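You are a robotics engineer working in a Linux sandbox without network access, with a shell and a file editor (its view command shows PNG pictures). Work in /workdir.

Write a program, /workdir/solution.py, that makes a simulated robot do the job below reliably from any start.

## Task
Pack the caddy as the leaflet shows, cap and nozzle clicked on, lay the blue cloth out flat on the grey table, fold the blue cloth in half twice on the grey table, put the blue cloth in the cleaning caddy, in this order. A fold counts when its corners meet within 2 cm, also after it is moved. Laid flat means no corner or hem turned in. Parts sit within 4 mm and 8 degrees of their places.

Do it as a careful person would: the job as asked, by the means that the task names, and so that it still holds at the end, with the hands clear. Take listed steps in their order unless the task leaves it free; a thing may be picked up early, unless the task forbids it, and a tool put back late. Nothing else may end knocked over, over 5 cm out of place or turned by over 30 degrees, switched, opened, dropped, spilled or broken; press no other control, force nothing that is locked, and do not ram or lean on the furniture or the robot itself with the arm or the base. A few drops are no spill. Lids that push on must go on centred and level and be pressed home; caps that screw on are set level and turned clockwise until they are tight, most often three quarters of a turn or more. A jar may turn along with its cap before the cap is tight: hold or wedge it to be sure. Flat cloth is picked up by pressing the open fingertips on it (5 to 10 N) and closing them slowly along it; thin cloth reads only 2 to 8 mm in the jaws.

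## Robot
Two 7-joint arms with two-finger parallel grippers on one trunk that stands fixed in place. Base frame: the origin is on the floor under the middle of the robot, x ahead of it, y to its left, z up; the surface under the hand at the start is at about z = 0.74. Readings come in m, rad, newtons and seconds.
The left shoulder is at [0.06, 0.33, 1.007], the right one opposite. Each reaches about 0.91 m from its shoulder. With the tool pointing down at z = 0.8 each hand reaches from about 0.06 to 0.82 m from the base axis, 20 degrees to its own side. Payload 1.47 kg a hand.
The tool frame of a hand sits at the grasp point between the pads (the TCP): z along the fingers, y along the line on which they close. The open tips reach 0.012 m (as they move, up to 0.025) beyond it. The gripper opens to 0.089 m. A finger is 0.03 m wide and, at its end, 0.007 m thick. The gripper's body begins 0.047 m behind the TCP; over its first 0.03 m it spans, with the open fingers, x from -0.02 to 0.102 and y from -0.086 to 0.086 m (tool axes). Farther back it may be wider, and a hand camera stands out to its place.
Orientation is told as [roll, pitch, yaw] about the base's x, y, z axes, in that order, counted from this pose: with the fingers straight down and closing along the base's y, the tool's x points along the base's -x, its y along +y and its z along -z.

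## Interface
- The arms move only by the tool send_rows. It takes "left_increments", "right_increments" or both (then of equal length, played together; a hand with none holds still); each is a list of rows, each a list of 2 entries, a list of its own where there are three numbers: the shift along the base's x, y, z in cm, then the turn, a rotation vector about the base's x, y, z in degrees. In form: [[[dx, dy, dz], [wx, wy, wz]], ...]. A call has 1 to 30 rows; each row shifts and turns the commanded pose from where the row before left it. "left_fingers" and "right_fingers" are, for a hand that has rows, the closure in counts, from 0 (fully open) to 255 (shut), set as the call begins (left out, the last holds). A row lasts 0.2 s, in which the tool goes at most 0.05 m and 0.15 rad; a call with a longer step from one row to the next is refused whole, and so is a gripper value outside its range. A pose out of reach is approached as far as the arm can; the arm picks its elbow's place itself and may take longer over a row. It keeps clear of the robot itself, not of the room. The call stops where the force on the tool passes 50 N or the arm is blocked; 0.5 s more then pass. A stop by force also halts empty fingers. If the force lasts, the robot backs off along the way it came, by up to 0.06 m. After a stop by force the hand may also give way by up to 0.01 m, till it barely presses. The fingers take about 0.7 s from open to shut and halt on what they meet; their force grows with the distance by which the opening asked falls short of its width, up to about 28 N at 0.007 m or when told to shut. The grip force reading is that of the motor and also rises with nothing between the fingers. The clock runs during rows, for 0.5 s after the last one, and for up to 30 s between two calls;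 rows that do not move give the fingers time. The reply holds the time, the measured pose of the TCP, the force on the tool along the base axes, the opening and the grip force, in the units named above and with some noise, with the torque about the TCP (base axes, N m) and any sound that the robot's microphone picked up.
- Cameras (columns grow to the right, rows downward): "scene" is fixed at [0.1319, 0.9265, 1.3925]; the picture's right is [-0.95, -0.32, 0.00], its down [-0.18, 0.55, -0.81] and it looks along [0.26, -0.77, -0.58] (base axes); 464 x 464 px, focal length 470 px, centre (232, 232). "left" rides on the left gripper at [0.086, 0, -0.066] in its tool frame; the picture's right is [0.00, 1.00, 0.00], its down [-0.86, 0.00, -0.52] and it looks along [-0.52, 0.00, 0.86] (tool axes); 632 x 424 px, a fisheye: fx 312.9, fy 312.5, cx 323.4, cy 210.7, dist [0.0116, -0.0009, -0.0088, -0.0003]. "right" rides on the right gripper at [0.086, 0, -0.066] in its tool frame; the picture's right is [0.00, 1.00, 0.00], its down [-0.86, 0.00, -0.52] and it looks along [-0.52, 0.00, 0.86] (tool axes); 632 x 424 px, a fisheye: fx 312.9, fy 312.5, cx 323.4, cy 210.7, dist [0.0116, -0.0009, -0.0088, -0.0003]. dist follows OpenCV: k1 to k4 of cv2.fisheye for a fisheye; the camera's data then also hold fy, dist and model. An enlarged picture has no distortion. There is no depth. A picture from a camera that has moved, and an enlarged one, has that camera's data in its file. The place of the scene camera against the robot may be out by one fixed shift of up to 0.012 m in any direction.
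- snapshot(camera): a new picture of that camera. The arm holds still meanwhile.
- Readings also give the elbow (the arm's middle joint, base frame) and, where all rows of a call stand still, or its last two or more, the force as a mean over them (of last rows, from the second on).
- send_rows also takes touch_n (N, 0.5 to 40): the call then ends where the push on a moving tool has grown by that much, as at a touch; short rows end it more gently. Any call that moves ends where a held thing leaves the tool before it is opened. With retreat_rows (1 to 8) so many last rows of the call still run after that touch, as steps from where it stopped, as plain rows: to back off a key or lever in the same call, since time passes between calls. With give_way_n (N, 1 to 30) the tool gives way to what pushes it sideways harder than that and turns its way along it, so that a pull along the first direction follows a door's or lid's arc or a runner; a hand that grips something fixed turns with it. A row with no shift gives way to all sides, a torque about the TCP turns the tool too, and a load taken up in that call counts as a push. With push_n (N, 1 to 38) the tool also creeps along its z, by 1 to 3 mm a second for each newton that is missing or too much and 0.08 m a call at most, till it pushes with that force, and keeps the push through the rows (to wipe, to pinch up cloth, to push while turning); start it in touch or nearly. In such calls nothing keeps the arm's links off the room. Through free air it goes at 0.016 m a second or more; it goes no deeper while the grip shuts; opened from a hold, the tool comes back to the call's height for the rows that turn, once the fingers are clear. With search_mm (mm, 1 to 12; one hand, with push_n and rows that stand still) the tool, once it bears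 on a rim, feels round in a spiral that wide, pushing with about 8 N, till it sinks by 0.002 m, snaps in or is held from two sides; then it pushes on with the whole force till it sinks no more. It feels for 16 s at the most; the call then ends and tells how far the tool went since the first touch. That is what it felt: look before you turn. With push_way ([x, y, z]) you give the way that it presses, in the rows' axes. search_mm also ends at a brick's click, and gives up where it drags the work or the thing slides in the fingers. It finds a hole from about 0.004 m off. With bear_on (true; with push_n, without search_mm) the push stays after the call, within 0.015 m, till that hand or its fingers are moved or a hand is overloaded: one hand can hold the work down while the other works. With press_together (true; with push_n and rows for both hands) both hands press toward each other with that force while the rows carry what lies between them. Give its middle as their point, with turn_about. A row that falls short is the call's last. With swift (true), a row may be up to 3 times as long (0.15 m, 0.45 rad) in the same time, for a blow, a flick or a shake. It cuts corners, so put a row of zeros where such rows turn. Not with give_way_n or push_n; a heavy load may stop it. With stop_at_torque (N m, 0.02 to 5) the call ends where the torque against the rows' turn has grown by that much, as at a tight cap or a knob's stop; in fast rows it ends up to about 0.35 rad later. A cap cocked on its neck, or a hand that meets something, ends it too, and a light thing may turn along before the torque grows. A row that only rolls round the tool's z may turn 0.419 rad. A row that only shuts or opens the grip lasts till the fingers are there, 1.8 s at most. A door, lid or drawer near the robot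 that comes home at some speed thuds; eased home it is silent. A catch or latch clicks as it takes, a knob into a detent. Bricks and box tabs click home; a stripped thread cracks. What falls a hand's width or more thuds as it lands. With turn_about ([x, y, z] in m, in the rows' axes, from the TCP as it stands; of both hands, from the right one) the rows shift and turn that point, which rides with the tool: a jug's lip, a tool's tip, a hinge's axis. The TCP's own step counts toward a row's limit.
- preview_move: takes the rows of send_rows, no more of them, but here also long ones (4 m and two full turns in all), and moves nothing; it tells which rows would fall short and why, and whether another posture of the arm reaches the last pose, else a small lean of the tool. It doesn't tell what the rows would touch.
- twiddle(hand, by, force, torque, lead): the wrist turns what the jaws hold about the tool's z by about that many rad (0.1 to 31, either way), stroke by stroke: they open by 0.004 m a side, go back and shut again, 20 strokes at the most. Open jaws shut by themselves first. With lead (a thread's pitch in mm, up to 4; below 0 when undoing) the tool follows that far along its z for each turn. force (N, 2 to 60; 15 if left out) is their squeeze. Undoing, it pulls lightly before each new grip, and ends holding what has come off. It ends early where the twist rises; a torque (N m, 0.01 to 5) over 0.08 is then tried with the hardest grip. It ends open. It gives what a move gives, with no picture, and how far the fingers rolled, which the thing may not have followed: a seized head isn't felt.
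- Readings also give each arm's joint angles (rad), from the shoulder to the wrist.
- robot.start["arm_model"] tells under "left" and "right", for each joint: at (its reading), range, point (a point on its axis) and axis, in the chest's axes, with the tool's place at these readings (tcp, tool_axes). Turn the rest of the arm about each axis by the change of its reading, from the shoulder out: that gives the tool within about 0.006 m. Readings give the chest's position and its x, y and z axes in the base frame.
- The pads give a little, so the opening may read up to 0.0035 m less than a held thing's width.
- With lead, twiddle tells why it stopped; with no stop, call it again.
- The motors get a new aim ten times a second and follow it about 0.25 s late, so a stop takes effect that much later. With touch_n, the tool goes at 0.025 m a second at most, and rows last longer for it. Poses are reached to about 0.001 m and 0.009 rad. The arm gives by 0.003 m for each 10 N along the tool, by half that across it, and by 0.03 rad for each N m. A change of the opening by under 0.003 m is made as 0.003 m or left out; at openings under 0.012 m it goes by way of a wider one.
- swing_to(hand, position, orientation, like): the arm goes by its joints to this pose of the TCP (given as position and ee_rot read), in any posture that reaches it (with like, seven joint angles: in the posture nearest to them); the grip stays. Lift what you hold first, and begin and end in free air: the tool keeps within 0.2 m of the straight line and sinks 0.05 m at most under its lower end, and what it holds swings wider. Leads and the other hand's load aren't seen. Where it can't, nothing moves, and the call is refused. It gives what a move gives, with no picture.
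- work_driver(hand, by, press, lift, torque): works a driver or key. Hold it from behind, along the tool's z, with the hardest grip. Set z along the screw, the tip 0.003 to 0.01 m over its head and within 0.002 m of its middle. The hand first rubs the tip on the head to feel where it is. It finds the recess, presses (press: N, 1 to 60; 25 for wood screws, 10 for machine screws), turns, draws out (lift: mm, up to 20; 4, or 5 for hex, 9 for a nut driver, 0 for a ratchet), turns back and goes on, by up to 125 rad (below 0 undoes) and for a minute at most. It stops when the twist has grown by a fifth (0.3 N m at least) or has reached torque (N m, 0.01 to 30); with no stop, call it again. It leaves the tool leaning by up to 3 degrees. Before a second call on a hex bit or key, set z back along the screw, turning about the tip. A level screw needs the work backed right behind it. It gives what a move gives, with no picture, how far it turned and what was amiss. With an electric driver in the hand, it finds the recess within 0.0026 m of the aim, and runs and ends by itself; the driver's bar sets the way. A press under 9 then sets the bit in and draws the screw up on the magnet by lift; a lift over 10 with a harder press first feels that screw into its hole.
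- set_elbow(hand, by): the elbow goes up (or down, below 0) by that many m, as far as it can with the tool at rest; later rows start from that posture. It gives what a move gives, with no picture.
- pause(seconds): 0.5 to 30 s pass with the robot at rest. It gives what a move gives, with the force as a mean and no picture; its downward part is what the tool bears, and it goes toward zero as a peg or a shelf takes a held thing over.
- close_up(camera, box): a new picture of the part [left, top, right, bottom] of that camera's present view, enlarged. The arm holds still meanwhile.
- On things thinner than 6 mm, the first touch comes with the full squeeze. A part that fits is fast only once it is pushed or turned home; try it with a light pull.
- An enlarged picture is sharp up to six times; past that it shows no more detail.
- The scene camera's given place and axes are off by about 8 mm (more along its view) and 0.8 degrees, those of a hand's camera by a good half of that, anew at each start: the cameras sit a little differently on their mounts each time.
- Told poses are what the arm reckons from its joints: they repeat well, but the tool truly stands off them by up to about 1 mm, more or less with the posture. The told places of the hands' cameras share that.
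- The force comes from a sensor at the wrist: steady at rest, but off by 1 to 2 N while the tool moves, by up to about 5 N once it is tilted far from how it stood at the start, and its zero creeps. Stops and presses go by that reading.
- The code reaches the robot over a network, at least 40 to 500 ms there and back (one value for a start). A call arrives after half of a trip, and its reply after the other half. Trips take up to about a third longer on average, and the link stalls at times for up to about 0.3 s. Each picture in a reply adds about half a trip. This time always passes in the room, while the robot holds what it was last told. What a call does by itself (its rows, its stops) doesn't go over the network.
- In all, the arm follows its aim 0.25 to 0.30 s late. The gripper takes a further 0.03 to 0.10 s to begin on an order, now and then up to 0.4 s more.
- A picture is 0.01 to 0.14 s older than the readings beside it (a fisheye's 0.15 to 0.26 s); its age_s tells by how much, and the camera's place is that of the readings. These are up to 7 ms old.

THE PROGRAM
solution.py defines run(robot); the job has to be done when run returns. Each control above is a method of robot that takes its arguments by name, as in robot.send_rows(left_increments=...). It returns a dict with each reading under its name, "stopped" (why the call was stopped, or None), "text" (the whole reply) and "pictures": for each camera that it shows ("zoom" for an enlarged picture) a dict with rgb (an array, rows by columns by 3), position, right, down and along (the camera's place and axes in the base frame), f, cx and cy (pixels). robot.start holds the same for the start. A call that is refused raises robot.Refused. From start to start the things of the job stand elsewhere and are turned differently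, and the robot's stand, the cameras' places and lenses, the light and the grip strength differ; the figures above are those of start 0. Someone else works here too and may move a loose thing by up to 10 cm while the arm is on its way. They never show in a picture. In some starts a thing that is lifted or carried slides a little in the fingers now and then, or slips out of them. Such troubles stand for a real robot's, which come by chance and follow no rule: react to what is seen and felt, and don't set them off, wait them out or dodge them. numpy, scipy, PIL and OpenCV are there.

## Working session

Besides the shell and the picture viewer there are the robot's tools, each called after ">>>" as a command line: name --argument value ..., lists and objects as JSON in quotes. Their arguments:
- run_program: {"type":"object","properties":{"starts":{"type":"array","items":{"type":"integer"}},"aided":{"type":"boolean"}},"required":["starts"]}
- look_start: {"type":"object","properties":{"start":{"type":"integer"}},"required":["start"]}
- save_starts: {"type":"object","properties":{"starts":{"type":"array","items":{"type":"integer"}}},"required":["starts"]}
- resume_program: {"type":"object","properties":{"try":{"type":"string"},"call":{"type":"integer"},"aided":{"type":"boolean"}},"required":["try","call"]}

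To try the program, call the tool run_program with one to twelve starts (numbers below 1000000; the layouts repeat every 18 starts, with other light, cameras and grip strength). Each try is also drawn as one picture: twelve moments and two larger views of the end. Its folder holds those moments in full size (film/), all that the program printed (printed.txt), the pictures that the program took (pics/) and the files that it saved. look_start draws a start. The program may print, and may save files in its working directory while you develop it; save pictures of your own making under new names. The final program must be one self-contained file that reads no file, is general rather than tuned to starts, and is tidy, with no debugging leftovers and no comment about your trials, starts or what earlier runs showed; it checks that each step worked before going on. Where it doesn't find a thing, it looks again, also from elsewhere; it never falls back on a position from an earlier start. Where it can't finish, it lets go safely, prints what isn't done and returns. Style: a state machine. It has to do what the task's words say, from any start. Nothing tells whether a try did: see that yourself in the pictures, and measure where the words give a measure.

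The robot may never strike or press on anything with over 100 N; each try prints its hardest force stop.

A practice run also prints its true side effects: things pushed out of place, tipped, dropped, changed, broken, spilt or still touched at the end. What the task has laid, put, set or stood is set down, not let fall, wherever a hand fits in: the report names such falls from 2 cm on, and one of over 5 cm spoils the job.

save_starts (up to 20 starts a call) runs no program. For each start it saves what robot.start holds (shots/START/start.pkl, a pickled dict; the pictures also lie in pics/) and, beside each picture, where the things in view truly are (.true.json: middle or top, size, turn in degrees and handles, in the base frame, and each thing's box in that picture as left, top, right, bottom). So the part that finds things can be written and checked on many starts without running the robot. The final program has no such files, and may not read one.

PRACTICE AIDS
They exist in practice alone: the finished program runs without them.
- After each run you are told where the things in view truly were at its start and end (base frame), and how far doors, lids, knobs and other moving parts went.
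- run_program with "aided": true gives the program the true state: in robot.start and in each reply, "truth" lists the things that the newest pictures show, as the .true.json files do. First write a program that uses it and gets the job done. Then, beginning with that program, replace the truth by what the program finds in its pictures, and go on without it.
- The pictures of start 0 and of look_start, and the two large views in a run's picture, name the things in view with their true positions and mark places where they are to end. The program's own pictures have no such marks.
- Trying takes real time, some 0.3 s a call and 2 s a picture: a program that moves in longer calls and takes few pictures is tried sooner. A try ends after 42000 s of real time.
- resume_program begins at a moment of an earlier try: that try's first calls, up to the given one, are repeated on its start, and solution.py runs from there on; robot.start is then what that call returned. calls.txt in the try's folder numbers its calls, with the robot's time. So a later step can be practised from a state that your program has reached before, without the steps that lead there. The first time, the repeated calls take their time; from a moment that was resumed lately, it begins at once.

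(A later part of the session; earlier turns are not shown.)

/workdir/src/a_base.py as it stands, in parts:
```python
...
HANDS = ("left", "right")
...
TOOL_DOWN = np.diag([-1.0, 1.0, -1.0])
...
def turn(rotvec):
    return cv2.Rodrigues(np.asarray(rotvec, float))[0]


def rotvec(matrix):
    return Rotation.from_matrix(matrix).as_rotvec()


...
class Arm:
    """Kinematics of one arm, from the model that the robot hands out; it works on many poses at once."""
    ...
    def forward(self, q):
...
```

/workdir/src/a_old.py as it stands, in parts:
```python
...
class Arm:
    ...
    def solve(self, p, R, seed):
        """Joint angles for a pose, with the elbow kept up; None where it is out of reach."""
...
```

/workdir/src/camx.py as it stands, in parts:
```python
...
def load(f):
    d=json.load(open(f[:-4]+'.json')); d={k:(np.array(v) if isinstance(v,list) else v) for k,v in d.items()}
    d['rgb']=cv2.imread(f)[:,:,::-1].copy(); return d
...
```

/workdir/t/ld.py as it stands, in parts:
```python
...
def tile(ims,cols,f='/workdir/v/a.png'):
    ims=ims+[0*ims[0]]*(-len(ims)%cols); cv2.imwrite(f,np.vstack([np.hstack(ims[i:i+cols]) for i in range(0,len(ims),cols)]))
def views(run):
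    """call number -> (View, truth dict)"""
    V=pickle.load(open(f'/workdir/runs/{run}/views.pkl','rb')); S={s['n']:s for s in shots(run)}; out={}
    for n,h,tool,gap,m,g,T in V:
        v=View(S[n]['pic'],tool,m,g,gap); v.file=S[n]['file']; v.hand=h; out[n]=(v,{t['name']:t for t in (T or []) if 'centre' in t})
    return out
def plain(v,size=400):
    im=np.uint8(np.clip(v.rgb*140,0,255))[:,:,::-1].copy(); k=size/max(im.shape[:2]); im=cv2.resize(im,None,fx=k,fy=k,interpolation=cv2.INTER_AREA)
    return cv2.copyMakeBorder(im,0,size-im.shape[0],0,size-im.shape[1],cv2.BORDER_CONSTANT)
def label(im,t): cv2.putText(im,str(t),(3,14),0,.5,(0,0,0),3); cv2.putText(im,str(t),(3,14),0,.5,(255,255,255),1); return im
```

View /workdir/v/a.png

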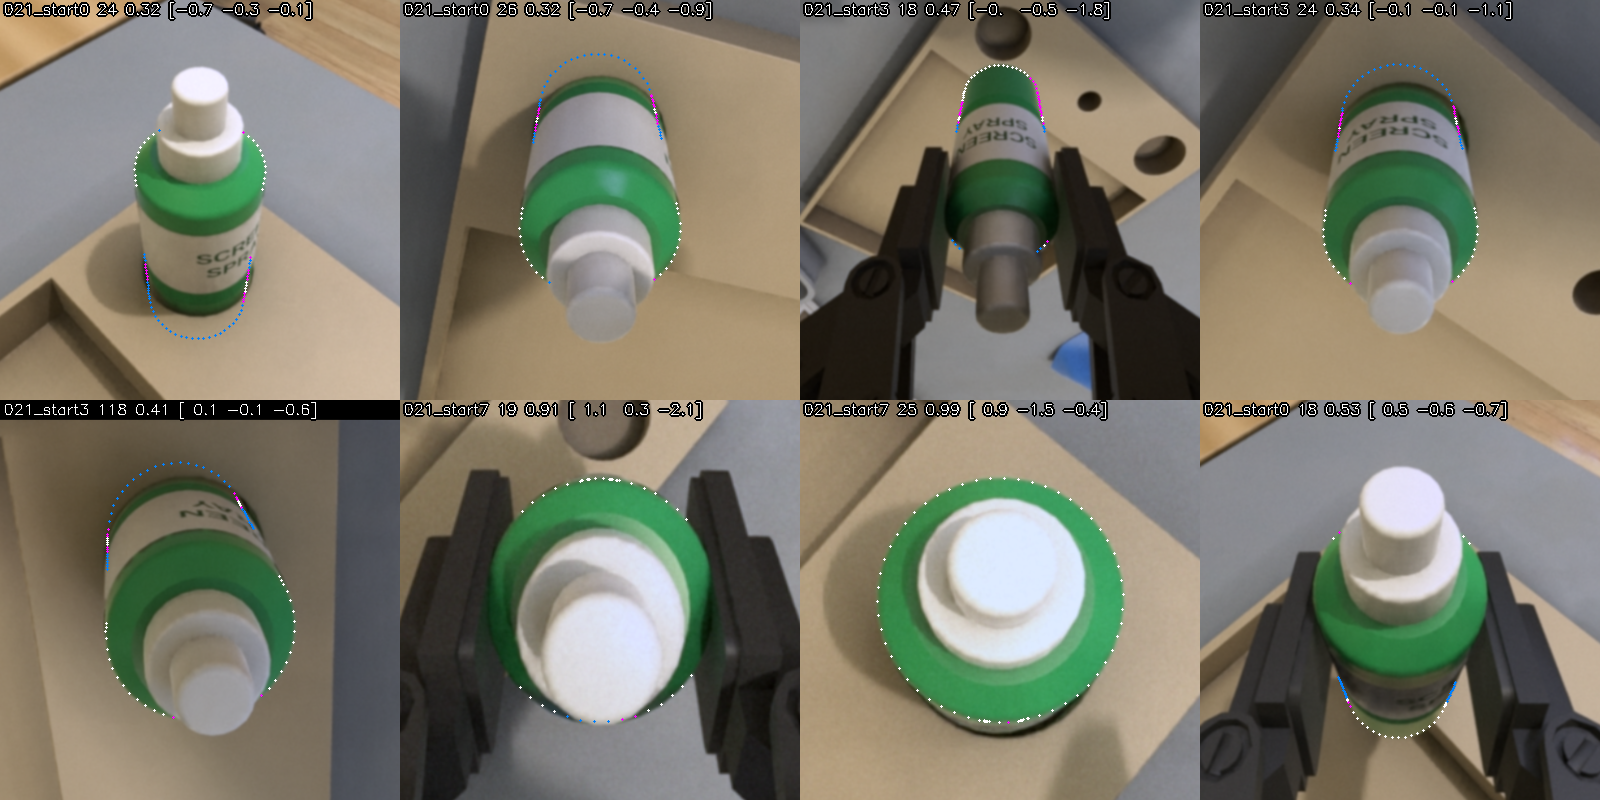

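```bash
cd /workdir; cat > t/jq.py <<'E'
import pickle,sys,numpy as np
np.set_printoptions(precision=2,suppress=True,linewidth=200)
run,h,a,b=sys.argv[1],sys.argv[2],int(sys.argv[3]),int(sys.argv[4]); o='left' if h=='right' else 'right'
for c in pickle.load(open(f'/workdir/runs/{run}/calls.pkl','rb')):
    r=c[3]
    if a<=c[0]<=b and h+'_position' in r and (h+'_increments' in c[2] or c[2].get('hand')==h):
        print(c[0],c[1][:5],len(c[2].get(h+'_increments',[])),'t%.1f'%r['time_s'],np.array(r[h+'_position']),np.array(r[h+'_ee_rot']),np.array(r[h+'_joint angles']),np.array(r[h+'_elbow']),'| o',np.array(r[o+'_position']),np.array(r[o+'_elbow']))
E
python3 t/jq.py 021_start7 left 0 36; python3 t/jq.py 021_start3 right 0 24;  python3 t/jq.py 021_start0 right 0 24; python3 t/jq.py 021_start0 left 0 24
```

```text
1 send_ 26 t6.0 [0.53 0.22 1.06] [ 0.    0.55 -3.14] [-0.02 -0.36  0.27  2.33 -0.07  0.63  0.3 ] [0.   0.31 1.3 ] | o [ 0.53 -0.22  1.06] [ 0.02 -0.37  1.3 ]
8 send_ 8 t13.4 [0.38 0.33 1.06] [0.   0.54 3.14] [ 0.02 -1.02 -0.02  2.73 -0.02  0.89  0.02] [-0.16  0.34  1.21] | o [ 0.38 -0.4   1.06] [-0.16 -0.43  1.18]
12 send_ 15 t29.0 [0.42 0.41 0.88] [0.   0.7  1.83] [ 0.94 -0.43 -1.47  2.47  0.33  0.91 -2.02] [0.03 0.46 1.28] | o [ 0.25 -0.64  1.02] [-0.09 -0.38  1.26]
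14 send_ 4 t31.9 [0.43 0.38 0.85] [-0.01  0.69  1.83] [ 1.1  -0.43 -1.57  2.53  0.37  0.78 -2.04] [0.05 0.46 1.27] | o [ 0.25 -0.64  1.02] [-0.09 -0.38  1.26]
15 send_ 6 t34.0 [0.43 0.37 0.83] [0.   0.7  1.83] [ 1.27 -0.46 -1.7   2.55  0.37  0.69 -2.04] [0.07 0.48 1.27] | o [ 0.25 -0.64  1.02] [-0.09 -0.38  1.26]
16 send_ 1 t36.1 [0.43 0.37 0.83] [0.   0.7  1.84] [ 1.26 -0.46 -1.69  2.55  0.38  0.69 -2.03] [0.07 0.48 1.27] | o [ 0.25 -0.64  1.02] [-0.09 -0.38  1.26]
17 send_ 30 t43.5 [ 0.34 -0.38  0.9 ] [-0.08  0.66  1.27] [ 1.5   0.85 -0.59  1.29  1.19  0.81 -1.39] [0.11 0.08 1.17] | o [ 0.25 -0.64  1.02] [-0.09 -0.38  1.26]
18 send_ 3 t45.1 [ 0.3  -0.4   0.91] [0.   0.7  1.31] [ 1.5   0.88 -0.54  1.23  1.2   0.82 -1.33] [0.1  0.08 1.16] | o [ 0.25 -0.64  1.02] [-0.09 -0.38  1.26]
20 send_ 6 t47.9 [ 0.29 -0.45  0.84] [0.   0.7  1.31] [ 1.45  1.11 -0.47  0.98  1.21  0.77 -1.27] [0.12 0.05 1.1 ] | o [ 0.25 -0.64  1.02] [-0.09 -0.38  1.26]
21 send_ 10 t51.2 [ 0.29 -0.45  0.81] [0.   0.7  1.31] [ 1.45  1.17 -0.49  0.96  1.27  0.75 -1.3 ] [0.12 0.05 1.08] | o [ 0.25 -0.64  1.02] [-0.09 -0.38  1.26]
22 send_ 1 t52.8 [ 0.29 -0.45  0.81] [-0.01  0.7   1.3 ] [ 1.46  1.17 -0.5   0.96  1.27  0.75 -1.3 ] [0.12 0.05 1.08] | o [ 0.25 -0.64  1.02] [-0.09 -0.38  1.26]
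23 send_ 6 t55.1 [ 0.3  -0.4   0.87] [0.   0.7  1.31] [ 1.49  0.92 -0.51  1.24  1.25  0.78 -1.38] [0.11 0.07 1.15] | o [ 0.25 -0.64  1.02] [-0.09 -0.38  1.26]
24 send_ 4 t57.0 [ 0.3  -0.4   0.87] [0.01 0.71 1.32] [ 1.48  0.92 -0.5   1.24  1.25  0.78 -1.38] [0.11 0.07 1.15] | o [ 0.25 -0.64  1.02] [-0.09 -0.38  1.26]
26 send_ 27 t64.1 [0.38 0.33 1.06] [-0.01  0.54  3.14] [ 0.29 -1.04 -0.21  2.73 -0.32  0.93  0.26] [-0.15  0.41  1.2 ] | o [ 0.25 -0.64  1.02] [-0.09 -0.38  1.26]
28 send_ 15 t73.2 [0.52 0.36 0.86] [0.01 0.66 1.84] [ 1.51 -0.72 -1.77  2.28 -0.07  0.73 -1.56] [0.1  0.53 1.22] | o [ 0.25 -0.64  1.02] [-0.09 -0.38  1.26]
30 send_ 4 t77.5 [0.52 0.34 0.83] [-0.01  0.66  1.83] [ 1.61 -0.75 -1.85  2.31 -0.1   0.62 -1.55] [0.12 0.54 1.21] | o [ 0.25 -0.64  1.02] [-0.09 -0.38  1.26]
31 send_ 7 t79.8 [0.53 0.32 0.81] [0.01 0.66 1.83] [ 1.72 -0.79 -1.93  2.31 -0.12  0.55 -1.53] [0.14 0.54 1.2 ] | o [ 0.25 -0.64  1.02] [-0.09 -0.38  1.26]
32 send_ 1 t81.4 [0.53 0.32 0.81] [0.01 0.66 1.83] [ 1.72 -0.78 -1.93  2.31 -0.12  0.55 -1.53] [0.14 0.54 1.2 ] | o [ 0.25 -0.64  1.02] [-0.09 -0.38  1.26]
33 send_ 27 t88.0 [ 0.5  -0.23  0.89] [-0.42  0.48  1.19] [ 3.06 -1.43 -1.6   1.6  -1.67  0.95 -0.26] [0.35 0.3  1.05] | o [ 0.25 -0.64  1.02] [-0.09 -0.38  1.26]
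34 send_ 4 t89.2 [ 0.5  -0.23  0.89] [-0.42  0.48  1.19] [ 3.06 -1.45 -1.58  1.6  -1.69  0.97 -0.25] [0.35 0.3  1.04] | o [ 0.25 -0.64  1.02] [-0.09 -0.38  1.26]
35 send_ 25 t94.3 [ 0.27 -0.27  0.9 ] [-0.94  0.74  0.92] [ 3.06 -1.86 -1.54  2.25 -2.77  1.2   0.41] [0.34 0.3  0.92] | o [ 0.25 -0.64  1.02] [-0.09 -0.38  1.26]
36 send_ 6 t95.4 [ 0.27 -0.27  0.9 ] [-0.94  0.75  0.93] [ 3.06 -1.86 -1.54  2.24 -2.77  1.2   0.42] [0.34 0.3  0.92] | o [ 0.25 -0.64  1.02] [-0.09 -0.38  1.26]
1 send_ 26 t5.9 [ 0.53 -0.22  1.06] [ 0.    0.54 -3.14] [-0.26 -0.4   0.48  2.33  0.09  0.64  0.18] [-0.   -0.29  1.3 ] | o [0.53 0.22 1.06] [0.01 0.32 1.3 ]
8 send_ 9 t11.1 [ 0.38 -0.4   1.06] [ 0.    0.54 -3.14] [-0.24 -0.97 -0.04  2.71  0.14  0.88 -0.34] [-0.15 -0.28  1.22] | o [0.38 0.33 1.06] [-0.16  0.35  1.21]
12 send_ 25 t28.5 [0.48 0.2  0.89] [-0.    0.01  2.88] [ 0.7   0.86  0.38  1.06 -0.3   1.27  1.31] [ 0.24 -0.15  1.16] | o [0.25 0.64 1.02] [-0.03  0.32  1.29]
14 send_ 5 t31.2 [0.47 0.21 0.87] [ 0.   -0.    2.88] [ 0.72  0.9   0.37  1.03 -0.3   1.26  1.31] [ 0.24 -0.14  1.15] | o [0.25 0.64 1.02] [-0.03  0.32  1.29]
15 send_ 6 t33.1 [0.47 0.21 0.84] [ 0.   -0.    2.88] [ 0.69  0.93  0.4   1.07 -0.34  1.2   1.33] [ 0.25 -0.15  1.14] | o [0.25 0.64 1.02] [-0.03  0.32  1.29]
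16 send_ 1 t35.0 [0.47 0.21 0.84] [ 0.   -0.    2.88] [ 0.69  0.93  0.4   1.07 -0.34  1.2   1.33] [ 0.25 -0.15  1.14] | o [0.25 0.64 1.02] [-0.03  0.32  1.29]
17 send_ 27 t41.1 [ 0.43 -0.58  0.93] [-0.    0.    1.31] [-0.4  -0.05 -0.2   2.19 -0.01  0.99  1.23] [ 0.09 -0.35  1.3 ] | o [0.25 0.64 1.02] [-0.03  0.32  1.29]
19 send_ 6 t43.6 [ 0.42 -0.59  0.85] [ 0.   -0.    1.31] [-0.41  0.09 -0.21  2.29  0.03  0.76  1.19] [ 0.13 -0.37  1.29] | o [0.25 0.64 1.02] [-0.03  0.32  1.29]
20 send_ 10 t46.4 [ 0.42 -0.59  0.83] [ 0.   -0.    1.31] [-0.41  0.14 -0.21  2.31  0.05  0.69  1.18] [ 0.14 -0.38  1.29] | o [0.25 0.64 1.02] [-0.03  0.32  1.29]
21 send_ 1 t48.0 [ 0.42 -0.59  0.83] [ 0.   -0.    1.31] [-0.41  0.14 -0.21  2.31  0.05  0.69  1.18] [ 0.14 -0.38  1.29] | o [0.25 0.64 1.02] [-0.03  0.32  1.29]
22 send_ 6 t49.9 [ 0.42 -0.59  0.9 ] [ 0.   -0.    1.31] [-0.4  -0.01 -0.22  2.24  0.    0.91  1.22] [ 0.1  -0.36  1.3 ] | o [0.25 0.64 1.02] [-0.03  0.32  1.29]
23 send_ 4 t51.8 [ 0.42 -0.59  0.9 ] [ 0.   -0.    1.31] [-0.4  -0.01 -0.22  2.24  0.    0.91  1.22] [ 0.1  -0.36  1.3 ] | o [0.25 0.64 1.02] [-0.03  0.32  1.29]
1 send_ 26 t5.9 [ 0.53 -0.22  1.06] [ 0.    0.54 -3.14] [ 0.55 -0.35 -0.25  2.32 -0.39  0.68  0.53] [ 0.02 -0.37  1.3 ] | o [0.53 0.22 1.06] [0.01 0.34 1.3 ]
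8 send_ 8 t10.2 [ 0.38 -0.4   1.06] [-0.01  0.54  3.14] [ 0.32 -1.09 -0.45  2.69 -0.47  0.97  0.15] [-0.16 -0.43  1.18] | o [0.38 0.33 1.06] [-0.16  0.38  1.2 ]
12 send_ 23 t26.9 [0.54 0.15 0.83] [ 0.   -0.34  2.1 ] [ 0.75  0.83 -0.09  1.26  0.47  1.05  1.5 ] [ 0.25 -0.16  1.17] | o [0.25 0.64 1.02] [-0.06  0.34  1.28]
14 send_ 4 t29.3 [0.53 0.16 0.8 ] [ 0.   -0.35  2.  ] [ 0.77  0.84 -0.09  1.35  0.52  0.92  1.54] [ 0.24 -0.16  1.16] | o [0.25 0.64 1.02] [-0.06  0.34  1.28]
15 send_ 6 t31.1 [0.52 0.17 0.77] [ 0.   -0.34  2.  ] [ 0.79  0.89 -0.08  1.33  0.52  0.88  1.55] [ 0.25 -0.15  1.15] | o [0.25 0.64 1.02] [-0.06  0.34  1.28]
16 send_ 1 t32.3 [0.52 0.17 0.77] [ 0.   -0.34  2.  ] [ 0.79  0.89 -0.08  1.33  0.52  0.88  1.55] [ 0.25 -0.15  1.15] | o [0.25 0.64 1.02] [-0.06  0.34  1.28]
17 send_ 27 t38.4 [ 0.41 -0.46  0.87] [-0.01  1.22  0.77] [ 0.77  0.71 -0.79  1.94 -0.36  1.56  2.42] [ 0.24 -0.2   1.2 ] | o [0.25 0.64 1.02] [-0.06  0.34  1.28]
19 send_ 6 t40.4 [ 0.36 -0.5   0.83] [-0.01  1.23  0.78] [ 0.75  0.71 -0.81  2.14 -0.41  1.37  2.47] [ 0.25 -0.21  1.21] | o [0.25 0.64 1.02] [-0.06  0.34  1.28]
20 send_ 10 t42.9 [ 0.36 -0.5   0.81] [0.   1.23 0.79] [ 0.72  0.77 -0.78  2.13 -0.38  1.33  2.48] [ 0.26 -0.21  1.19] | o [0.25 0.64 1.02] [-0.06  0.34  1.28]
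21 send_ 1 t44.1 [ 0.36 -0.5   0.81] [-0.    1.23  0.79] [ 0.72  0.77 -0.78  2.13 -0.38  1.33  2.48] [ 0.26 -0.21  1.19] | o [0.25 0.64 1.02] [-0.06  0.34  1.28]
22 send_ 6 t46.0 [ 0.41 -0.46  0.84] [0.   1.23 0.79] [ 0.75  0.77 -0.75  1.95 -0.33  1.52  2.44] [ 0.25 -0.2   1.19] | o [0.25 0.64 1.02] [-0.06  0.34  1.28]
23 send_ 4 t47.8 [ 0.41 -0.46  0.84] [0.   1.23 0.79] [ 0.75  0.77 -0.75  1.95 -0.34  1.52  2.44] [ 0.25 -0.2   1.19] | o [0.25 0.64 1.02] [-0.06  0.34  1.28]
1 send_ 26 t5.9 [0.53 0.22 1.06] [0.   0.54 3.14] [ 0.21 -0.35  0.06  2.33 -0.19  0.64  0.39] [0.01 0.34 1.3 ] | o [ 0.53 -0.22  1.06] [ 0.02 -0.37  1.3 ]
8 send_ 8 t10.2 [0.38 0.33 1.06] [-0.    0.54  3.14] [ 0.19 -1.03 -0.14  2.73 -0.21  0.9   0.17] [-0.16  0.38  1.2 ] | o [ 0.38 -0.4   1.06] [-0.16 -0.43  1.18]
11 send_ 14 t21.7 [0.25 0.64 1.02] [ 0.   -0.   -2.54] [-0.18 -0.53 -0.69  2.25 -0.34  1.32 -0.11] [-0.06  0.34  1.28] | o [ 0.38 -0.4   1.06] [-0.16 -0.43  1.18]
```

```bash
cd /workdir; cat > t/sim.py <<'E'
exec(open('/workdir/t/ld.py').read())
np.set_printoptions(precision=2,suppress=True,linewidth=200)
st=pickle.load(open('/workdir/shots/7/start.pkl','rb')) if os.path.exists('/workdir/shots/7/start.pkl') else None
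def pose(r,h): return np.array(r[h+'_position']),Rotation.from_euler('xyz',r[h+'_ee_rot']).as_matrix()@TOOL_DOWN
def track(arm,q,path,W=np.ones(7),sub=4):
    q=q.copy(); 
    for p,R in path:
        for k in range(sub):
            tcp,tool,pts,ax=arm.forward(q[None]); e=np.r_[p-tcp[0],rotvec(R@tool[0].T)]/(sub-k)
            J=np.c_[np.cross(ax[0],tcp[0]-pts[0]),ax[0]].T*W
            q+=W*(J.T@np.linalg.solve(J@J.T+1e-5*np.eye(6),e))
    return q
data=[]
for run in sys.argv[1:]:
    s=int(run.split('start')[1]); st=pickle.load(open(f'/workdir/shots/{s%18}/start.pkl','rb')); arms={h:Arm(st,h) for h in HANDS}; last=None
    for c in pickle.load(open(f'/workdir/runs/{run}/calls.pkl','rb'))[:130]:
        r=c[3]
        if 'left_position' not in r: continue
        if last and c[1]=='send_rows' and not r['stopped']:
            for h in HANDS:
                if h+'_increments' in c[2] and len(c[2][h+'_increments'])>3:
                    p,R=pose(last,h); path=[]
                    for d,w in c[2][h+'_increments']: p=p+np.array(d)/100; R=turn(np.radians(w))@R; path.append((p,R))
                    if np.linalg.norm(p-pose(r,h)[0])>.01: continue
                    q0,q1=np.array(last[h+'_joint angles']),np.array(r[h+'_joint angles']); q=track(arms[h],q0,path)
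                    if np.abs(q1-q0).max()>.15: print(run[-2:],c[0],h[0],len(path),q0,'->',q1,'miss',q-q1)
        last=r
E
ls shots | tr '\n' ' '; python3 t/sim.py 021_start7 021_start3 | cut -c1-200 | head -40
```

```text
0 1 10 11 12 13 14 15 16 17 18 19 2 20 3 36 37 38 4 5 6 7 8 9 t7 8 l 8 [-0.02 -0.36  0.27  2.33 -0.07  0.63  0.3 ] -> [ 0.02 -1.02 -0.02  2.73 -0.02  0.89  0.02] miss [ 0.   -0.    0.    0.   -0.   -0.01  0.  ]
t7 8 r 8 [ 0.57 -0.36 -0.27  2.32 -0.39  0.68  0.54] -> [ 0.32 -1.09 -0.45  2.69 -0.48  0.97  0.15] miss [ 0.   -0.   -0.    0.   -0.   -0.    0.01]
t7 11 r 11 [ 0.32 -1.09 -0.45  2.69 -0.48  0.97  0.15] -> [ 0.1  -0.67 -0.87  2.24 -0.5   1.41  0.05] miss [-0.01  0.    0.01  0.01  0.01 -0.01 -0.01]
t7 12 l 15 [ 0.02 -1.01 -0.02  2.73 -0.02  0.89  0.02] -> [ 0.94 -0.43 -1.47  2.47  0.33  0.91 -2.02] miss [ 0.01 -0.01  0.    0.   -0.01 -0.01  0.01]
t7 14 l 4 [ 0.94 -0.43 -1.47  2.47  0.33  0.91 -2.02] -> [ 1.1  -0.43 -1.57  2.53  0.37  0.78 -2.04] miss [ 0.01 -0.   -0.01 -0.01  0.    0.01 -0.  ]
t7 15 l 6 [ 1.1  -0.43 -1.57  2.53  0.37  0.78 -2.04] -> [ 1.27 -0.46 -1.7   2.55  0.37  0.69 -2.04] miss [-0.01  0.01  0.01  0.    0.01 -0.   -0.  ]
t7 17 l 30 [ 1.26 -0.46 -1.69  2.55  0.38  0.69 -2.03] -> [ 1.5   0.85 -0.59  1.29  1.19  0.81 -1.39] miss [ 0.03  0.01 -0.05  0.    0.04  0.02 -0.01]
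t7 20 l 6 [ 1.5   0.88 -0.54  1.23  1.2   0.82 -1.33] -> [ 1.45  1.11 -0.47  0.98  1.21  0.77 -1.27] miss [ 0.01  0.   -0.02 -0.    0.02  0.01 -0.  ]
t7 23 l 6 [ 1.46  1.17 -0.5   0.96  1.27  0.75 -1.3 ] -> [ 1.49  0.92 -0.51  1.24  1.25  0.78 -1.38] miss [ 0.01  0.01 -0.02 -0.    0.02  0.01 -0.  ]
t7 26 l 27 [ 1.48  0.92 -0.5   1.24  1.25  0.78 -1.38] -> [ 0.29 -1.04 -0.21  2.73 -0.32  0.93  0.26] miss [-0.02  0.    0.01  0.    0.02 -0.01 -0.02]
t7 28 l 15 [ 0.29 -1.04 -0.21  2.73 -0.32  0.93  0.26] -> [ 1.51 -0.72 -1.77  2.28 -0.07  0.73 -1.56] miss [-0.01 -0.02  0.   -0.   -0.02  0.    0.01]
t3 8 l 9 [ 0.06 -0.36  0.19  2.33 -0.11  0.64  0.33] -> [ 0.07 -1.02 -0.05  2.74 -0.08  0.88  0.07] miss [ 0. -0. -0. -0. -0.  0.  0.]
t3 8 r 9 [-0.26 -0.4   0.48  2.33  0.09  0.64  0.18] -> [-0.24 -0.97 -0.04  2.71  0.14  0.88 -0.34] miss [ 0.01  0.   -0.01  0.   -0.01  0.    0.01]
t3 11 l 14 [ 0.07 -1.02 -0.05  2.74 -0.08  0.88  0.07] -> [-0.35 -0.46 -0.56  2.26 -0.25  1.3  -0.18] miss [ 0.02 -0.01 -0.02  0.   -0.01 -0.    0.  ]
t3 12 r 25 [-0.24 -0.97 -0.04  2.71  0.14  0.88 -0.34] -> [ 0.7   0.86  0.38  1.06 -0.3   1.27  1.31] miss [-0.01  0.02  0.03 -0.02 -0.02  0.02  0.01]
t3 17 r 27 [ 0.69  0.93  0.4   1.07 -0.34  1.2   1.33] -> [-0.4  -0.05 -0.2   2.19 -0.01  0.99  1.23] miss [-0.04  0.    0.03 -0.01  0.01  0.01 -0.  ]
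t3 19 r 6 [-0.4  -0.05 -0.2   2.19 -0.01  0.99  1.23] -> [-0.41  0.09 -0.21  2.29  0.03  0.76  1.19] miss [-0.   -0.01  0.    0.   -0.   -0.    0.  ]
t3 22 r 6 [-0.41  0.14 -0.21  2.31  0.05  0.69  1.18] -> [-0.4  -0.01 -0.22  2.24  0.    0.91  1.22] miss [-0.  0.  0. -0.  0.  0. -0.]
t3 28 r 27 [-0.4   0.02 -0.22  2.25  0.01  0.88  1.21] -> [-0.22 -0.37 -0.4   2.29  0.24  0.76 -0.78] miss [ 0. -0. -0. -0.  0.  0.  0.]
t3 30 r 7 [-0.22 -0.37 -0.4   2.29  0.24  0.76 -0.78] -> [-0.28 -0.97 -0.02  2.72  0.18  0.88 -0.37] miss [-0.01  0.    0.01 -0.01  0.    0.01 -0.  ]
t3 32 r 10 [-0.28 -0.97 -0.02  2.72  0.18  0.88 -0.37] -> [-0.7  -0.4  -0.27  2.26 -0.11  1.27 -0.33] miss [ 0.01 -0.01 -0.01  0.01 -0.01 -0.01  0.01]
t3 33 l 26 [-0.35 -0.46 -0.56  2.26 -0.26  1.3  -0.18] -> [ 0.38 -0.65 -0.96  2.78 -0.08  0.99 -1.93] miss [-0.   -0.01  0.   -0.   -0.    0.    0.  ]
t3 36 l 14 [ 0.38 -0.65 -0.96  2.78 -0.08  0.99 -1.93] -> [-0.11 -1.02  0.09  2.74  0.12  0.89 -0.11] miss [-0. -0. -0. -0.  0.  0.  0.]
t3 38 l 6 [-0.11 -1.02  0.09  2.74  0.12  0.89 -0.11] -> [-0.29 -1.19 -0.33  2.74 -0.07  1.08 -0.47] miss [-0.   -0.   -0.    0.    0.    0.   -0.01]
t3 40 l 26 [-0.29 -1.19 -0.33  2.74 -0.07  1.08 -0.47] -> [ 0.71 -0.64 -0.96  2.75 -0.12  1.1  -2.09] miss [ 0.01 -0.   -0.01  0.   -0.01 -0.    0.01]
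t3 43 l 26 [ 0.71 -0.64 -0.96  2.75 -0.12  1.1  -2.09] -> [-0.06 -1.02  0.04  2.73  0.07  0.89 -0.05] miss [ 0.    0.   -0.    0.   -0.01 -0.    0.  ]
t3 45 l 6 [-0.06 -1.02  0.04  2.73  0.07  0.89 -0.05] -> [-0.24 -1.21 -0.37  2.74 -0.12  1.09 -0.43] miss [-0.  0.  0. -0. -0.  0. -0.]
t3 47 l 18 [-0.24 -1.21 -0.37  2.74 -0.12  1.09 -0.43] -> [ 0.06 -0.78  0.88  2.34  0.19  0.99  0.81] miss [-0.01 -0.01  0.01  0.    0.02  0.   -0.02]
t3 49 l 13 [ 0.06 -0.78  0.88  2.34  0.19  0.99  0.81] -> [-0.2  -0.33  0.46  2.28  0.01  0.64  0.27] miss [-0.02 -0.01  0.02  0.    0.01 -0.    0.  ]
t3 51 l 20 [-0.2  -0.33  0.46  2.28  0.01  0.64  0.27] -> [-0.7  -0.41 -0.27  2.27 -0.12  1.27 -0.31] miss [-0.    0.   -0.   -0.    0.01 -0.   -0.01]
t3 52 r 30 [-0.7  -0.4  -0.27  2.26 -0.11  1.27 -0.32] -> [ 0.78  0.66  0.56  1.59 -0.41  1.    1.73] miss [-0.01  0.    0.01  0.   -0.   -0.    0.  ]
t3 56 r 30 [ 0.85  0.7   0.55  1.54 -0.41  1.02  1.78] -> [-0.65 -0.36 -0.23  2.25 -0.1   1.24 -0.25] miss [ 0.03 -0.01 -0.02  0.   -0.02 -0.    0.01]
t3 58 l 14 [-0.7  -0.41 -0.27  2.27 -0.12  1.27 -0.31] -> [-0.23 -1.03  0.17  2.73  0.25  0.91 -0.2 ] miss [ 0.02  0.   -0.01 -0.   -0.02 -0.    0.02]
t3 60 l 6 [-0.23 -1.03  0.17  2.73  0.25  0.91 -0.2 ] -> [-0.4  -1.17 -0.27  2.75  0.04  1.07 -0.58] miss [-0.01  0.01  0.01 -0.01  0.01  0.01 -0.01]
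t3 62 l 18 [-0.4  -1.17 -0.27  2.75  0.04  1.07 -0.58] -> [-0.11 -0.93  0.96  2.32  0.41  1.05  0.63] miss [ 0.01  0.   -0.    0.01 -0.   -0.01 -0.  ]
t3 64 l 13 [-0.11 -0.93  0.96  2.32  0.41  1.05  0.63] -> [-0.47 -0.4   0.71  2.28  0.2   0.64  0.14] miss [-0.01 -0.01  0.01  0.    0.01  0.   -0.  ]
t3 66 l 14 [-0.47 -0.4   0.71  2.28  0.2   0.64  0.14] -> [-0.53 -0.43  0.05  2.38  0.39  0.75 -0.71] miss [ 0.02 -0.   -0.01  0.   -0.01 -0.01  0.01]
t3 68 r 23 [-0.68 -0.41 -0.29  2.26 -0.12  1.27 -0.32] -> [-0.17 -0.27  0.55  2.22 -0.09  0.65  0.46] miss [ 0.01 -0.   -0.01 -0.   -0.01  0.    0.  ]
t3 70 r 12 [-0.17 -0.27  0.55  2.22 -0.09  0.65  0.46] -> [-0.13 -0.98 -0.13  2.71  0.01  0.88 -0.23] miss [-0.01 -0.    0.    0.    0.01 -0.   -0.01]
t3 72 r 7 [-0.13 -0.98 -0.13  2.71  0.01  0.88 -0.23] -> [-0.01 -0.41 -0.59  2.3   0.12  0.74 -0.69] miss [-0.    0.    0.01 -0.   -0.    0.01  0.01]
```

```bash
cd /workdir; python3 - <<'E'
import pickle,glob,numpy as np
np.set_printoptions(precision=2,suppress=True,linewidth=200)
for f in sorted(glob.glob('runs/0[12]*/calls.pkl'))[::9]:
    last=None
    for c in pickle.load(open(f,'rb')):
        r=c[3]
        if c[1]=='swing_to':
            h=c[2]['hand']; print(f[5:17],h,'dt %.1f'%(r['time_s']-(last['time_s'] if last else 0)),np.array(last[h+'_joint angles']) if last else '',np.array(r[h+'_joint angles']),np.array(c[2].get('like',[0])), r['text'].split('\n')[0][:80])
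        if 'time_s' in r and 'left_position' in r: last=r
E
```

```text
010_start11/ left dt 4.0  [ 0.4  -0.27  0.02  2.23  0.01  1.19  0.41] [ 0.42 -0.27  0.    2.23 -0.    1.19  0.42] time_s: 4.0
010_start11/ right dt 3.9 [ 1.28 -0.74 -0.72  2.18 -0.46  1.56 -2.43] [ 0.3  -0.34 -0.    2.29 -0.    1.19  0.3 ] [ 0.3  -0.33 -0.    2.28  0.    1.19  0.3 ] time_s: 7.9
010_start34/ left dt 4.1  [ 0.36 -0.27  0.05  2.23  0.01  1.19  0.41] [ 0.42 -0.27  0.    2.23  0.    1.19  0.42] time_s: 4.1
010_start34/ right dt 4.0 [ 1.28 -0.8  -0.69  2.14 -0.48  1.66 -2.43] [ 0.32 -0.34 -0.02  2.28 -0.01  1.19  0.3 ] [ 0.3  -0.33  0.    2.28  0.    1.19  0.3 ] time_s: 8.1
011_start43/ left dt 4.0  [ 0.39 -0.28  0.02  2.23  0.01  1.19  0.41] [ 0.42 -0.27 -0.    2.23 -0.    1.19  0.42] time_s: 4.0
011_start43/ right dt 3.9 [ 1.26 -0.81 -0.7   2.19 -0.48  1.62 -2.43] [ 0.31 -0.33 -0.01  2.28 -0.01  1.19  0.3 ] [ 0.3  -0.33 -0.    2.28  0.    1.19  0.3 ] time_s: 7.9
012_start25/ left dt 4.1  [ 0.37 -0.28  0.05  2.23  0.01  1.19  0.41] [ 0.42 -0.27  0.    2.23 -0.    1.19  0.42] time_s: 4.1
012_start25/ right dt 3.9 [ 1.53 -0.83 -0.98  2.18 -0.66  1.53 -2.37] [ 0.3  -0.34  0.    2.28  0.    1.19  0.3 ] [ 0.3  -0.33 -0.    2.28  0.    1.19  0.3 ] time_s: 8.0
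013_start12/ left dt 4.1  [ 0.41 -0.27  0.01  2.23  0.    1.19  0.41] [ 0.42 -0.27  0.    2.23 -0.    1.19  0.42] time_s: 4.1
013_start12/ right dt 3.9 [ 1.28 -0.79 -0.7   2.15 -0.47  1.65 -2.43] [ 0.32 -0.34 -0.02  2.29 -0.01  1.19  0.3 ] [ 0.3  -0.34 -0.    2.28 -0.    1.19  0.3 ] time_s: 8.0
013_start51/ left dt 4.2  [ 0.38 -0.27  0.04  2.23  0.01  1.19  0.41] [ 0.42 -0.27  0.    2.23 -0.    1.19  0.42] time_s: 4.2
013_start51/ right dt 4.2 [ 1.06 -0.65 -0.73  2.19 -0.42  1.48 -2.65] [ 0.32 -0.33 -0.02  2.28 -0.01  1.19  0.3 ] [ 0.3  -0.34 -0.    2.28 -0.    1.19  0.3 ] time_s: 8.4
016_start30/ left dt 4.1  [ 0.39 -0.27  0.02  2.23  0.01  1.19  0.41] [ 0.42 -0.27  0.    2.23  0.    1.19  0.42] time_s: 4.1
016_start30/ right dt 4.4 [ 1.96 -0.69 -1.55  1.79 -0.7   1.41 -2.59] [ 0.29 -0.33  0.01  2.28 -0.    1.2   0.3 ] [ 0.3  -0.34 -0.    2.28 -0.    1.19  0.3 ] time_s: 8.5
019_start46/ left dt 4.2  [ 0.42 -0.27 -0.    2.23 -0.    1.19  0.42] [ 0.42 -0.27  0.    2.23  0.    1.19  0.42] time_s: 4.2
019_start46/ right dt 4.0 [ 1.3  -0.75 -0.71  2.13 -0.46  1.62 -2.43] [ 0.3  -0.34 -0.01  2.29 -0.    1.19  0.3 ] [ 0.3  -0.33 -0.    2.28  0.    1.19  0.3 ] time_s: 8.2
020_start16/ left dt 3.7  [ 0.04 -1.12  0.01  2.8  -0.03  0.92  0.06] [ 0.05 -1.12 -0.    2.8  -0.03  0.92  0.06] time_s: 3.7
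020_start16/ right dt 4.4 [-1.05 -0.34  0.77  2.05  0.24  1.34  2.77] [-0.34 -1.06  0.01  2.77  0.22  0.93 -0.42] [-0.34 -1.06  0.    2.77  0.22  0.93 -0.42] time_s: 8.1
```

```bash
cd /workdir; python3 - <<'E'
import pickle,glob,collections
K=collections.Counter(); T=collections.Counter()
import re
for f in sorted(glob.glob('runs/02*/calls.pkl'))+sorted(glob.glob('runs/00*/calls.pkl')):
    for c in pickle.load(open(f,'rb')):
        K.update(c[3].keys())
        for l in c[3].get('text','').split('\n'):
            if not l.startswith(('left_','right_','chest','time_s')): T[re.sub(r'[-\d.]+','#',l)[:170]]+=1
print(K)
for k,v in T.most_common(30): print(v,k)
E
cat > t/o2.py <<'E'
exec(open('/workdir/t/ld.py').read())
V=views('021_start3'); ims=[label(plain(V[n][0],632)[:424],n) for n in sorted(V) if 127<n<136][:4]
tile(ims,2)
E
python3 t/o2.py
```

```text
Counter({'stopped': 1797, 'text': 1797, 'truth': 1797, 'time_s': 1151, 'left_position': 1151, 'left_ee_rot': 1151, 'left_force': 1151, 'left_moment': 1151, 'left_finger_gap': 1151, 'left_grip_force': 1151, 'left_joint angles': 1151, 'left_elbow': 1151, 'right_position': 1151, 'right_ee_rot': 1151, 'right_force': 1151, 'right_moment': 1151, 'right_finger_gap': 1151, 'right_grip_force': 1151, 'right_joint angles': 1151, 'right_elbow': 1151, 'chest position': 1151, 'chest axes': 1151, "left joints allow a turn about the tool's z of": 983, "right joints allow a turn about the tool's z of": 825, 'left_mean force': 428, 'right_mean force': 428, 'taken': 207, '1.10 times; it has an f, cx and cy of its own': 60, 'left hand out of reach, approached as far as the arm can': 50, '1.21 times; it has an f, cx and cy of its own': 40, '7.73 times; it has an f, cx and cy of its own': 34, '1.27 times; it has an f, cx and cy of its own':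 25, '3.67 times; it has an f, cx and cy of its own': 24, '3.63 times; it has an f, cx and cy of its own': 24, 'right hand out of reach, approached as far as the arm can': 20, 'stopped in row 1 (left hand)': 12, 'stops so far': 12, 'stopped in row 1 (right hand)': 11, '3.11 times; it has an f, cx and cy of its own': 11, '2.49 times; it has an f, cx and cy of its own': 10, '2.50 times; it has an f, cx and cy of its own': 9, '2.98 times; it has an f, cx and cy of its own': 9, '5.43 times; it has an f, cx and cy of its own': 8, '5.38 times; it has an f, cx and cy of its own': 8, '3.39 times; it has an f, cx and cy of its own': 7, '3.37 times; it has an f, cx and cy of its own': 7, '3.10 times; it has an f, cx and cy of its own': 7, '2.95 times; it has an f, cx and cy of its own': 6, '3.00 times; it has an f, cx and cy of its own': 6, '3.38 times; it has an f, cx and cy of its own': 5, '5.42 times; it has an f, cx and cy of its own': 5, '3.09 times; it has an f, cx and cy of its own': 5, '5.46 times; it has an f, cx and cy of its own': 4, '5.40 times; it has an f, cx and cy of its own': 4, '2.96 times; it has an f, cx and cy of its own': 4, '5.39 times; it has an f, cx and cy of its own': 4, '2.19 times; it has an f, cx and cy of its own': 4, '2.97 times; it has an f, cx and cy of its own': 3, '3.40 times; it has an f, cx and cy of its own': 3, '5.36 times; it has an f, cx and cy of its own': 3, '2.94 times; it has an f, cx and cy of its own': 3, '2.48 times; it has an f, cx and cy of its own': 3, '3.01 times; it has an f, cx and cy of its own': 3, '5.62 times; it has an f, cx and cy of its own': 3, '2.37 times; it has an f, cx and cy of its own': 3, '3.12 times; it has an f, cx and cy of its own': 3, '3.04 times; it has an f, cx and cy of its own': 3, '3.05 times; it has an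 f, cx and cy of its own': 3, '5.41 times; it has an f, cx and cy of its own': 2, '5.49 times; it has an f, cx and cy of its own': 2, '2.51 times; it has an f, cx and cy of its own': 2, '5.61 times; it has an f, cx and cy of its own': 2, '3.36 times; it has an f, cx and cy of its own': 2, '2.99 times; it has an f, cx and cy of its own': 2, '2.61 times; it has an f, cx and cy of its own': 2, '2.28 times; it has an f, cx and cy of its own': 2, 'stopped in row 10 (right hand)': 2, '2.90 times; it has an f, cx and cy of its own': 2, '2.64 times; it has an f, cx and cy of its own': 2, '2.24 times; it has an f, cx and cy of its own': 2, '2.59 times; it has an f, cx and cy of its own': 2, 'stopped in row 2 (right hand)': 2, '3.33 times; it has an f, cx and cy of its own': 2, '3.03 times; it has an f, cx and cy of its own': 2, '5.47 times; it has an f, cx and cy of its own': 1, '5.35 times; it has an f, cx and cy of its own': 1, '3.53 times; it has an f, cx and cy of its own': 1, '5.45 times; it has an f, cx and cy of its own': 1, '2.53 times; it has an f, cx and cy of its own': 1, '2.14 times; it has an f, cx and cy of its own': 1, '1.92 times; it has an f, cx and cy of its own': 1, '1.65 times; it has an f, cx and cy of its own': 1, '2.38 times; it has an f, cx and cy of its own': 1, '2.32 times; it has an f, cx and cy of its own': 1, '2.33 times; it has an f, cx and cy of its own': 1, '2.25 times; it has an f, cx and cy of its own': 1, '2.20 times; it has an f, cx and cy of its own': 1, '2.81 times; it has an f, cx and cy of its own': 1, '2.78 times; it has an f, cx and cy of its own': 1, '2.87 times; it has an f, cx and cy of its own': 1, '1.04 times; it has an f, cx and cy of its own': 1, '2.62 times; it has an f, cx and cy of its own': 1, '2.26 times; it has an f, cx and cy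 of its own': 1, '1.98 times; it has an f, cx and cy of its own': 1, '3.54 times; it has an f, cx and cy of its own': 1, 'stopped in row 24 (right hand)': 1, '2.29 times; it has an f, cx and cy of its own': 1, '2.16 times; it has an f, cx and cy of its own': 1, '1.89 times; it has an f, cx and cy of its own': 1, '2.31 times; it has an f, cx and cy of its own': 1, '2.67 times; it has an f, cx and cy of its own': 1, '1.87 times; it has an f, cx and cy of its own': 1, '2.66 times; it has an f, cx and cy of its own': 1, '2.80 times; it has an f, cx and cy of its own': 1, '1.41 times; it has an f, cx and cy of its own': 1, 'stopped in row 10 (left hand)': 1, '3.61 times; it has an f, cx and cy of its own': 1, '3.18 times; it has an f, cx and cy of its own': 1, '3.27 times; it has an f, cx and cy of its own': 1, '3.02 times; it has an f, cx and cy of its own': 1, '2.91 times; it has an f, cx and cy of its own': 1, '3.06 times; it has an f, cx and cy of its own': 1, '3.08 times; it has an f, cx and cy of its own': 1, '3.24 times; it has an f, cx and cy of its own': 1, '2.65 times; it has an f, cx and cy of its own': 1, '3.88 times; it has an f, cx and cy of its own': 1, '3.82 times; it has an f, cx and cy of its own': 1, '3.21 times; it has an f, cx and cy of its own': 1, '3.20 times; it has an f, cx and cy of its own': 1, '3.22 times; it has an f, cx and cy of its own': 1, '3.16 times; it has an f, cx and cy of its own': 1, '3.34 times; it has an f, cx and cy of its own': 1, '3.13 times; it has an f, cx and cy of its own': 1, '2.79 times; it has an f, cx and cy of its own': 1})
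983 left joints allow a turn about the tool's z of: [#, #]
825 right joints allow a turn about the tool's z of: [#, #]
439 # times; it has an f, cx and cy of its own
207 taken
28 left hand out of reach, approached as far as the arm can: row # (row #: joint # at its end (# is at the shoulder); short by # m and # rad)
21 left hand out of reach, approached as far as the arm can: row # (row #: the arm is stretched; short by # m and # rad)
17 right hand out of reach, approached as far as the arm can: row # (row #: the arm is stretched; short by # m and # rad)
12 stopped in row # (right hand): the force on the tool changed by as much as was asked; the commanded pose now lies on the row's line, as far along as the tool got
12 stopped in row # (left hand): the force on the tool changed by as much as was asked; the commanded pose now lies on the row's line, as far along as the tool got
12 stops so far: #, the hardest at # N
3 right hand out of reach, approached as far as the arm can: row # (row #: the arm would meet the robot's body; short by # m and # rad)
2 stopped in row # (right hand): the held thing left the tool; the commanded pose is now the measured one
2 stopped in row # (right hand): the force on the tool passed its limit at # N (the readings are from after the stop); the commanded pose is now the measured one
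1 left hand out of reach, approached as far as the arm can: row # (row #: the arm would meet the robot's body; short by # m and # rad)
1 stopped in row # (left hand): the held thing left the tool; the commanded pose is now the measured one
```

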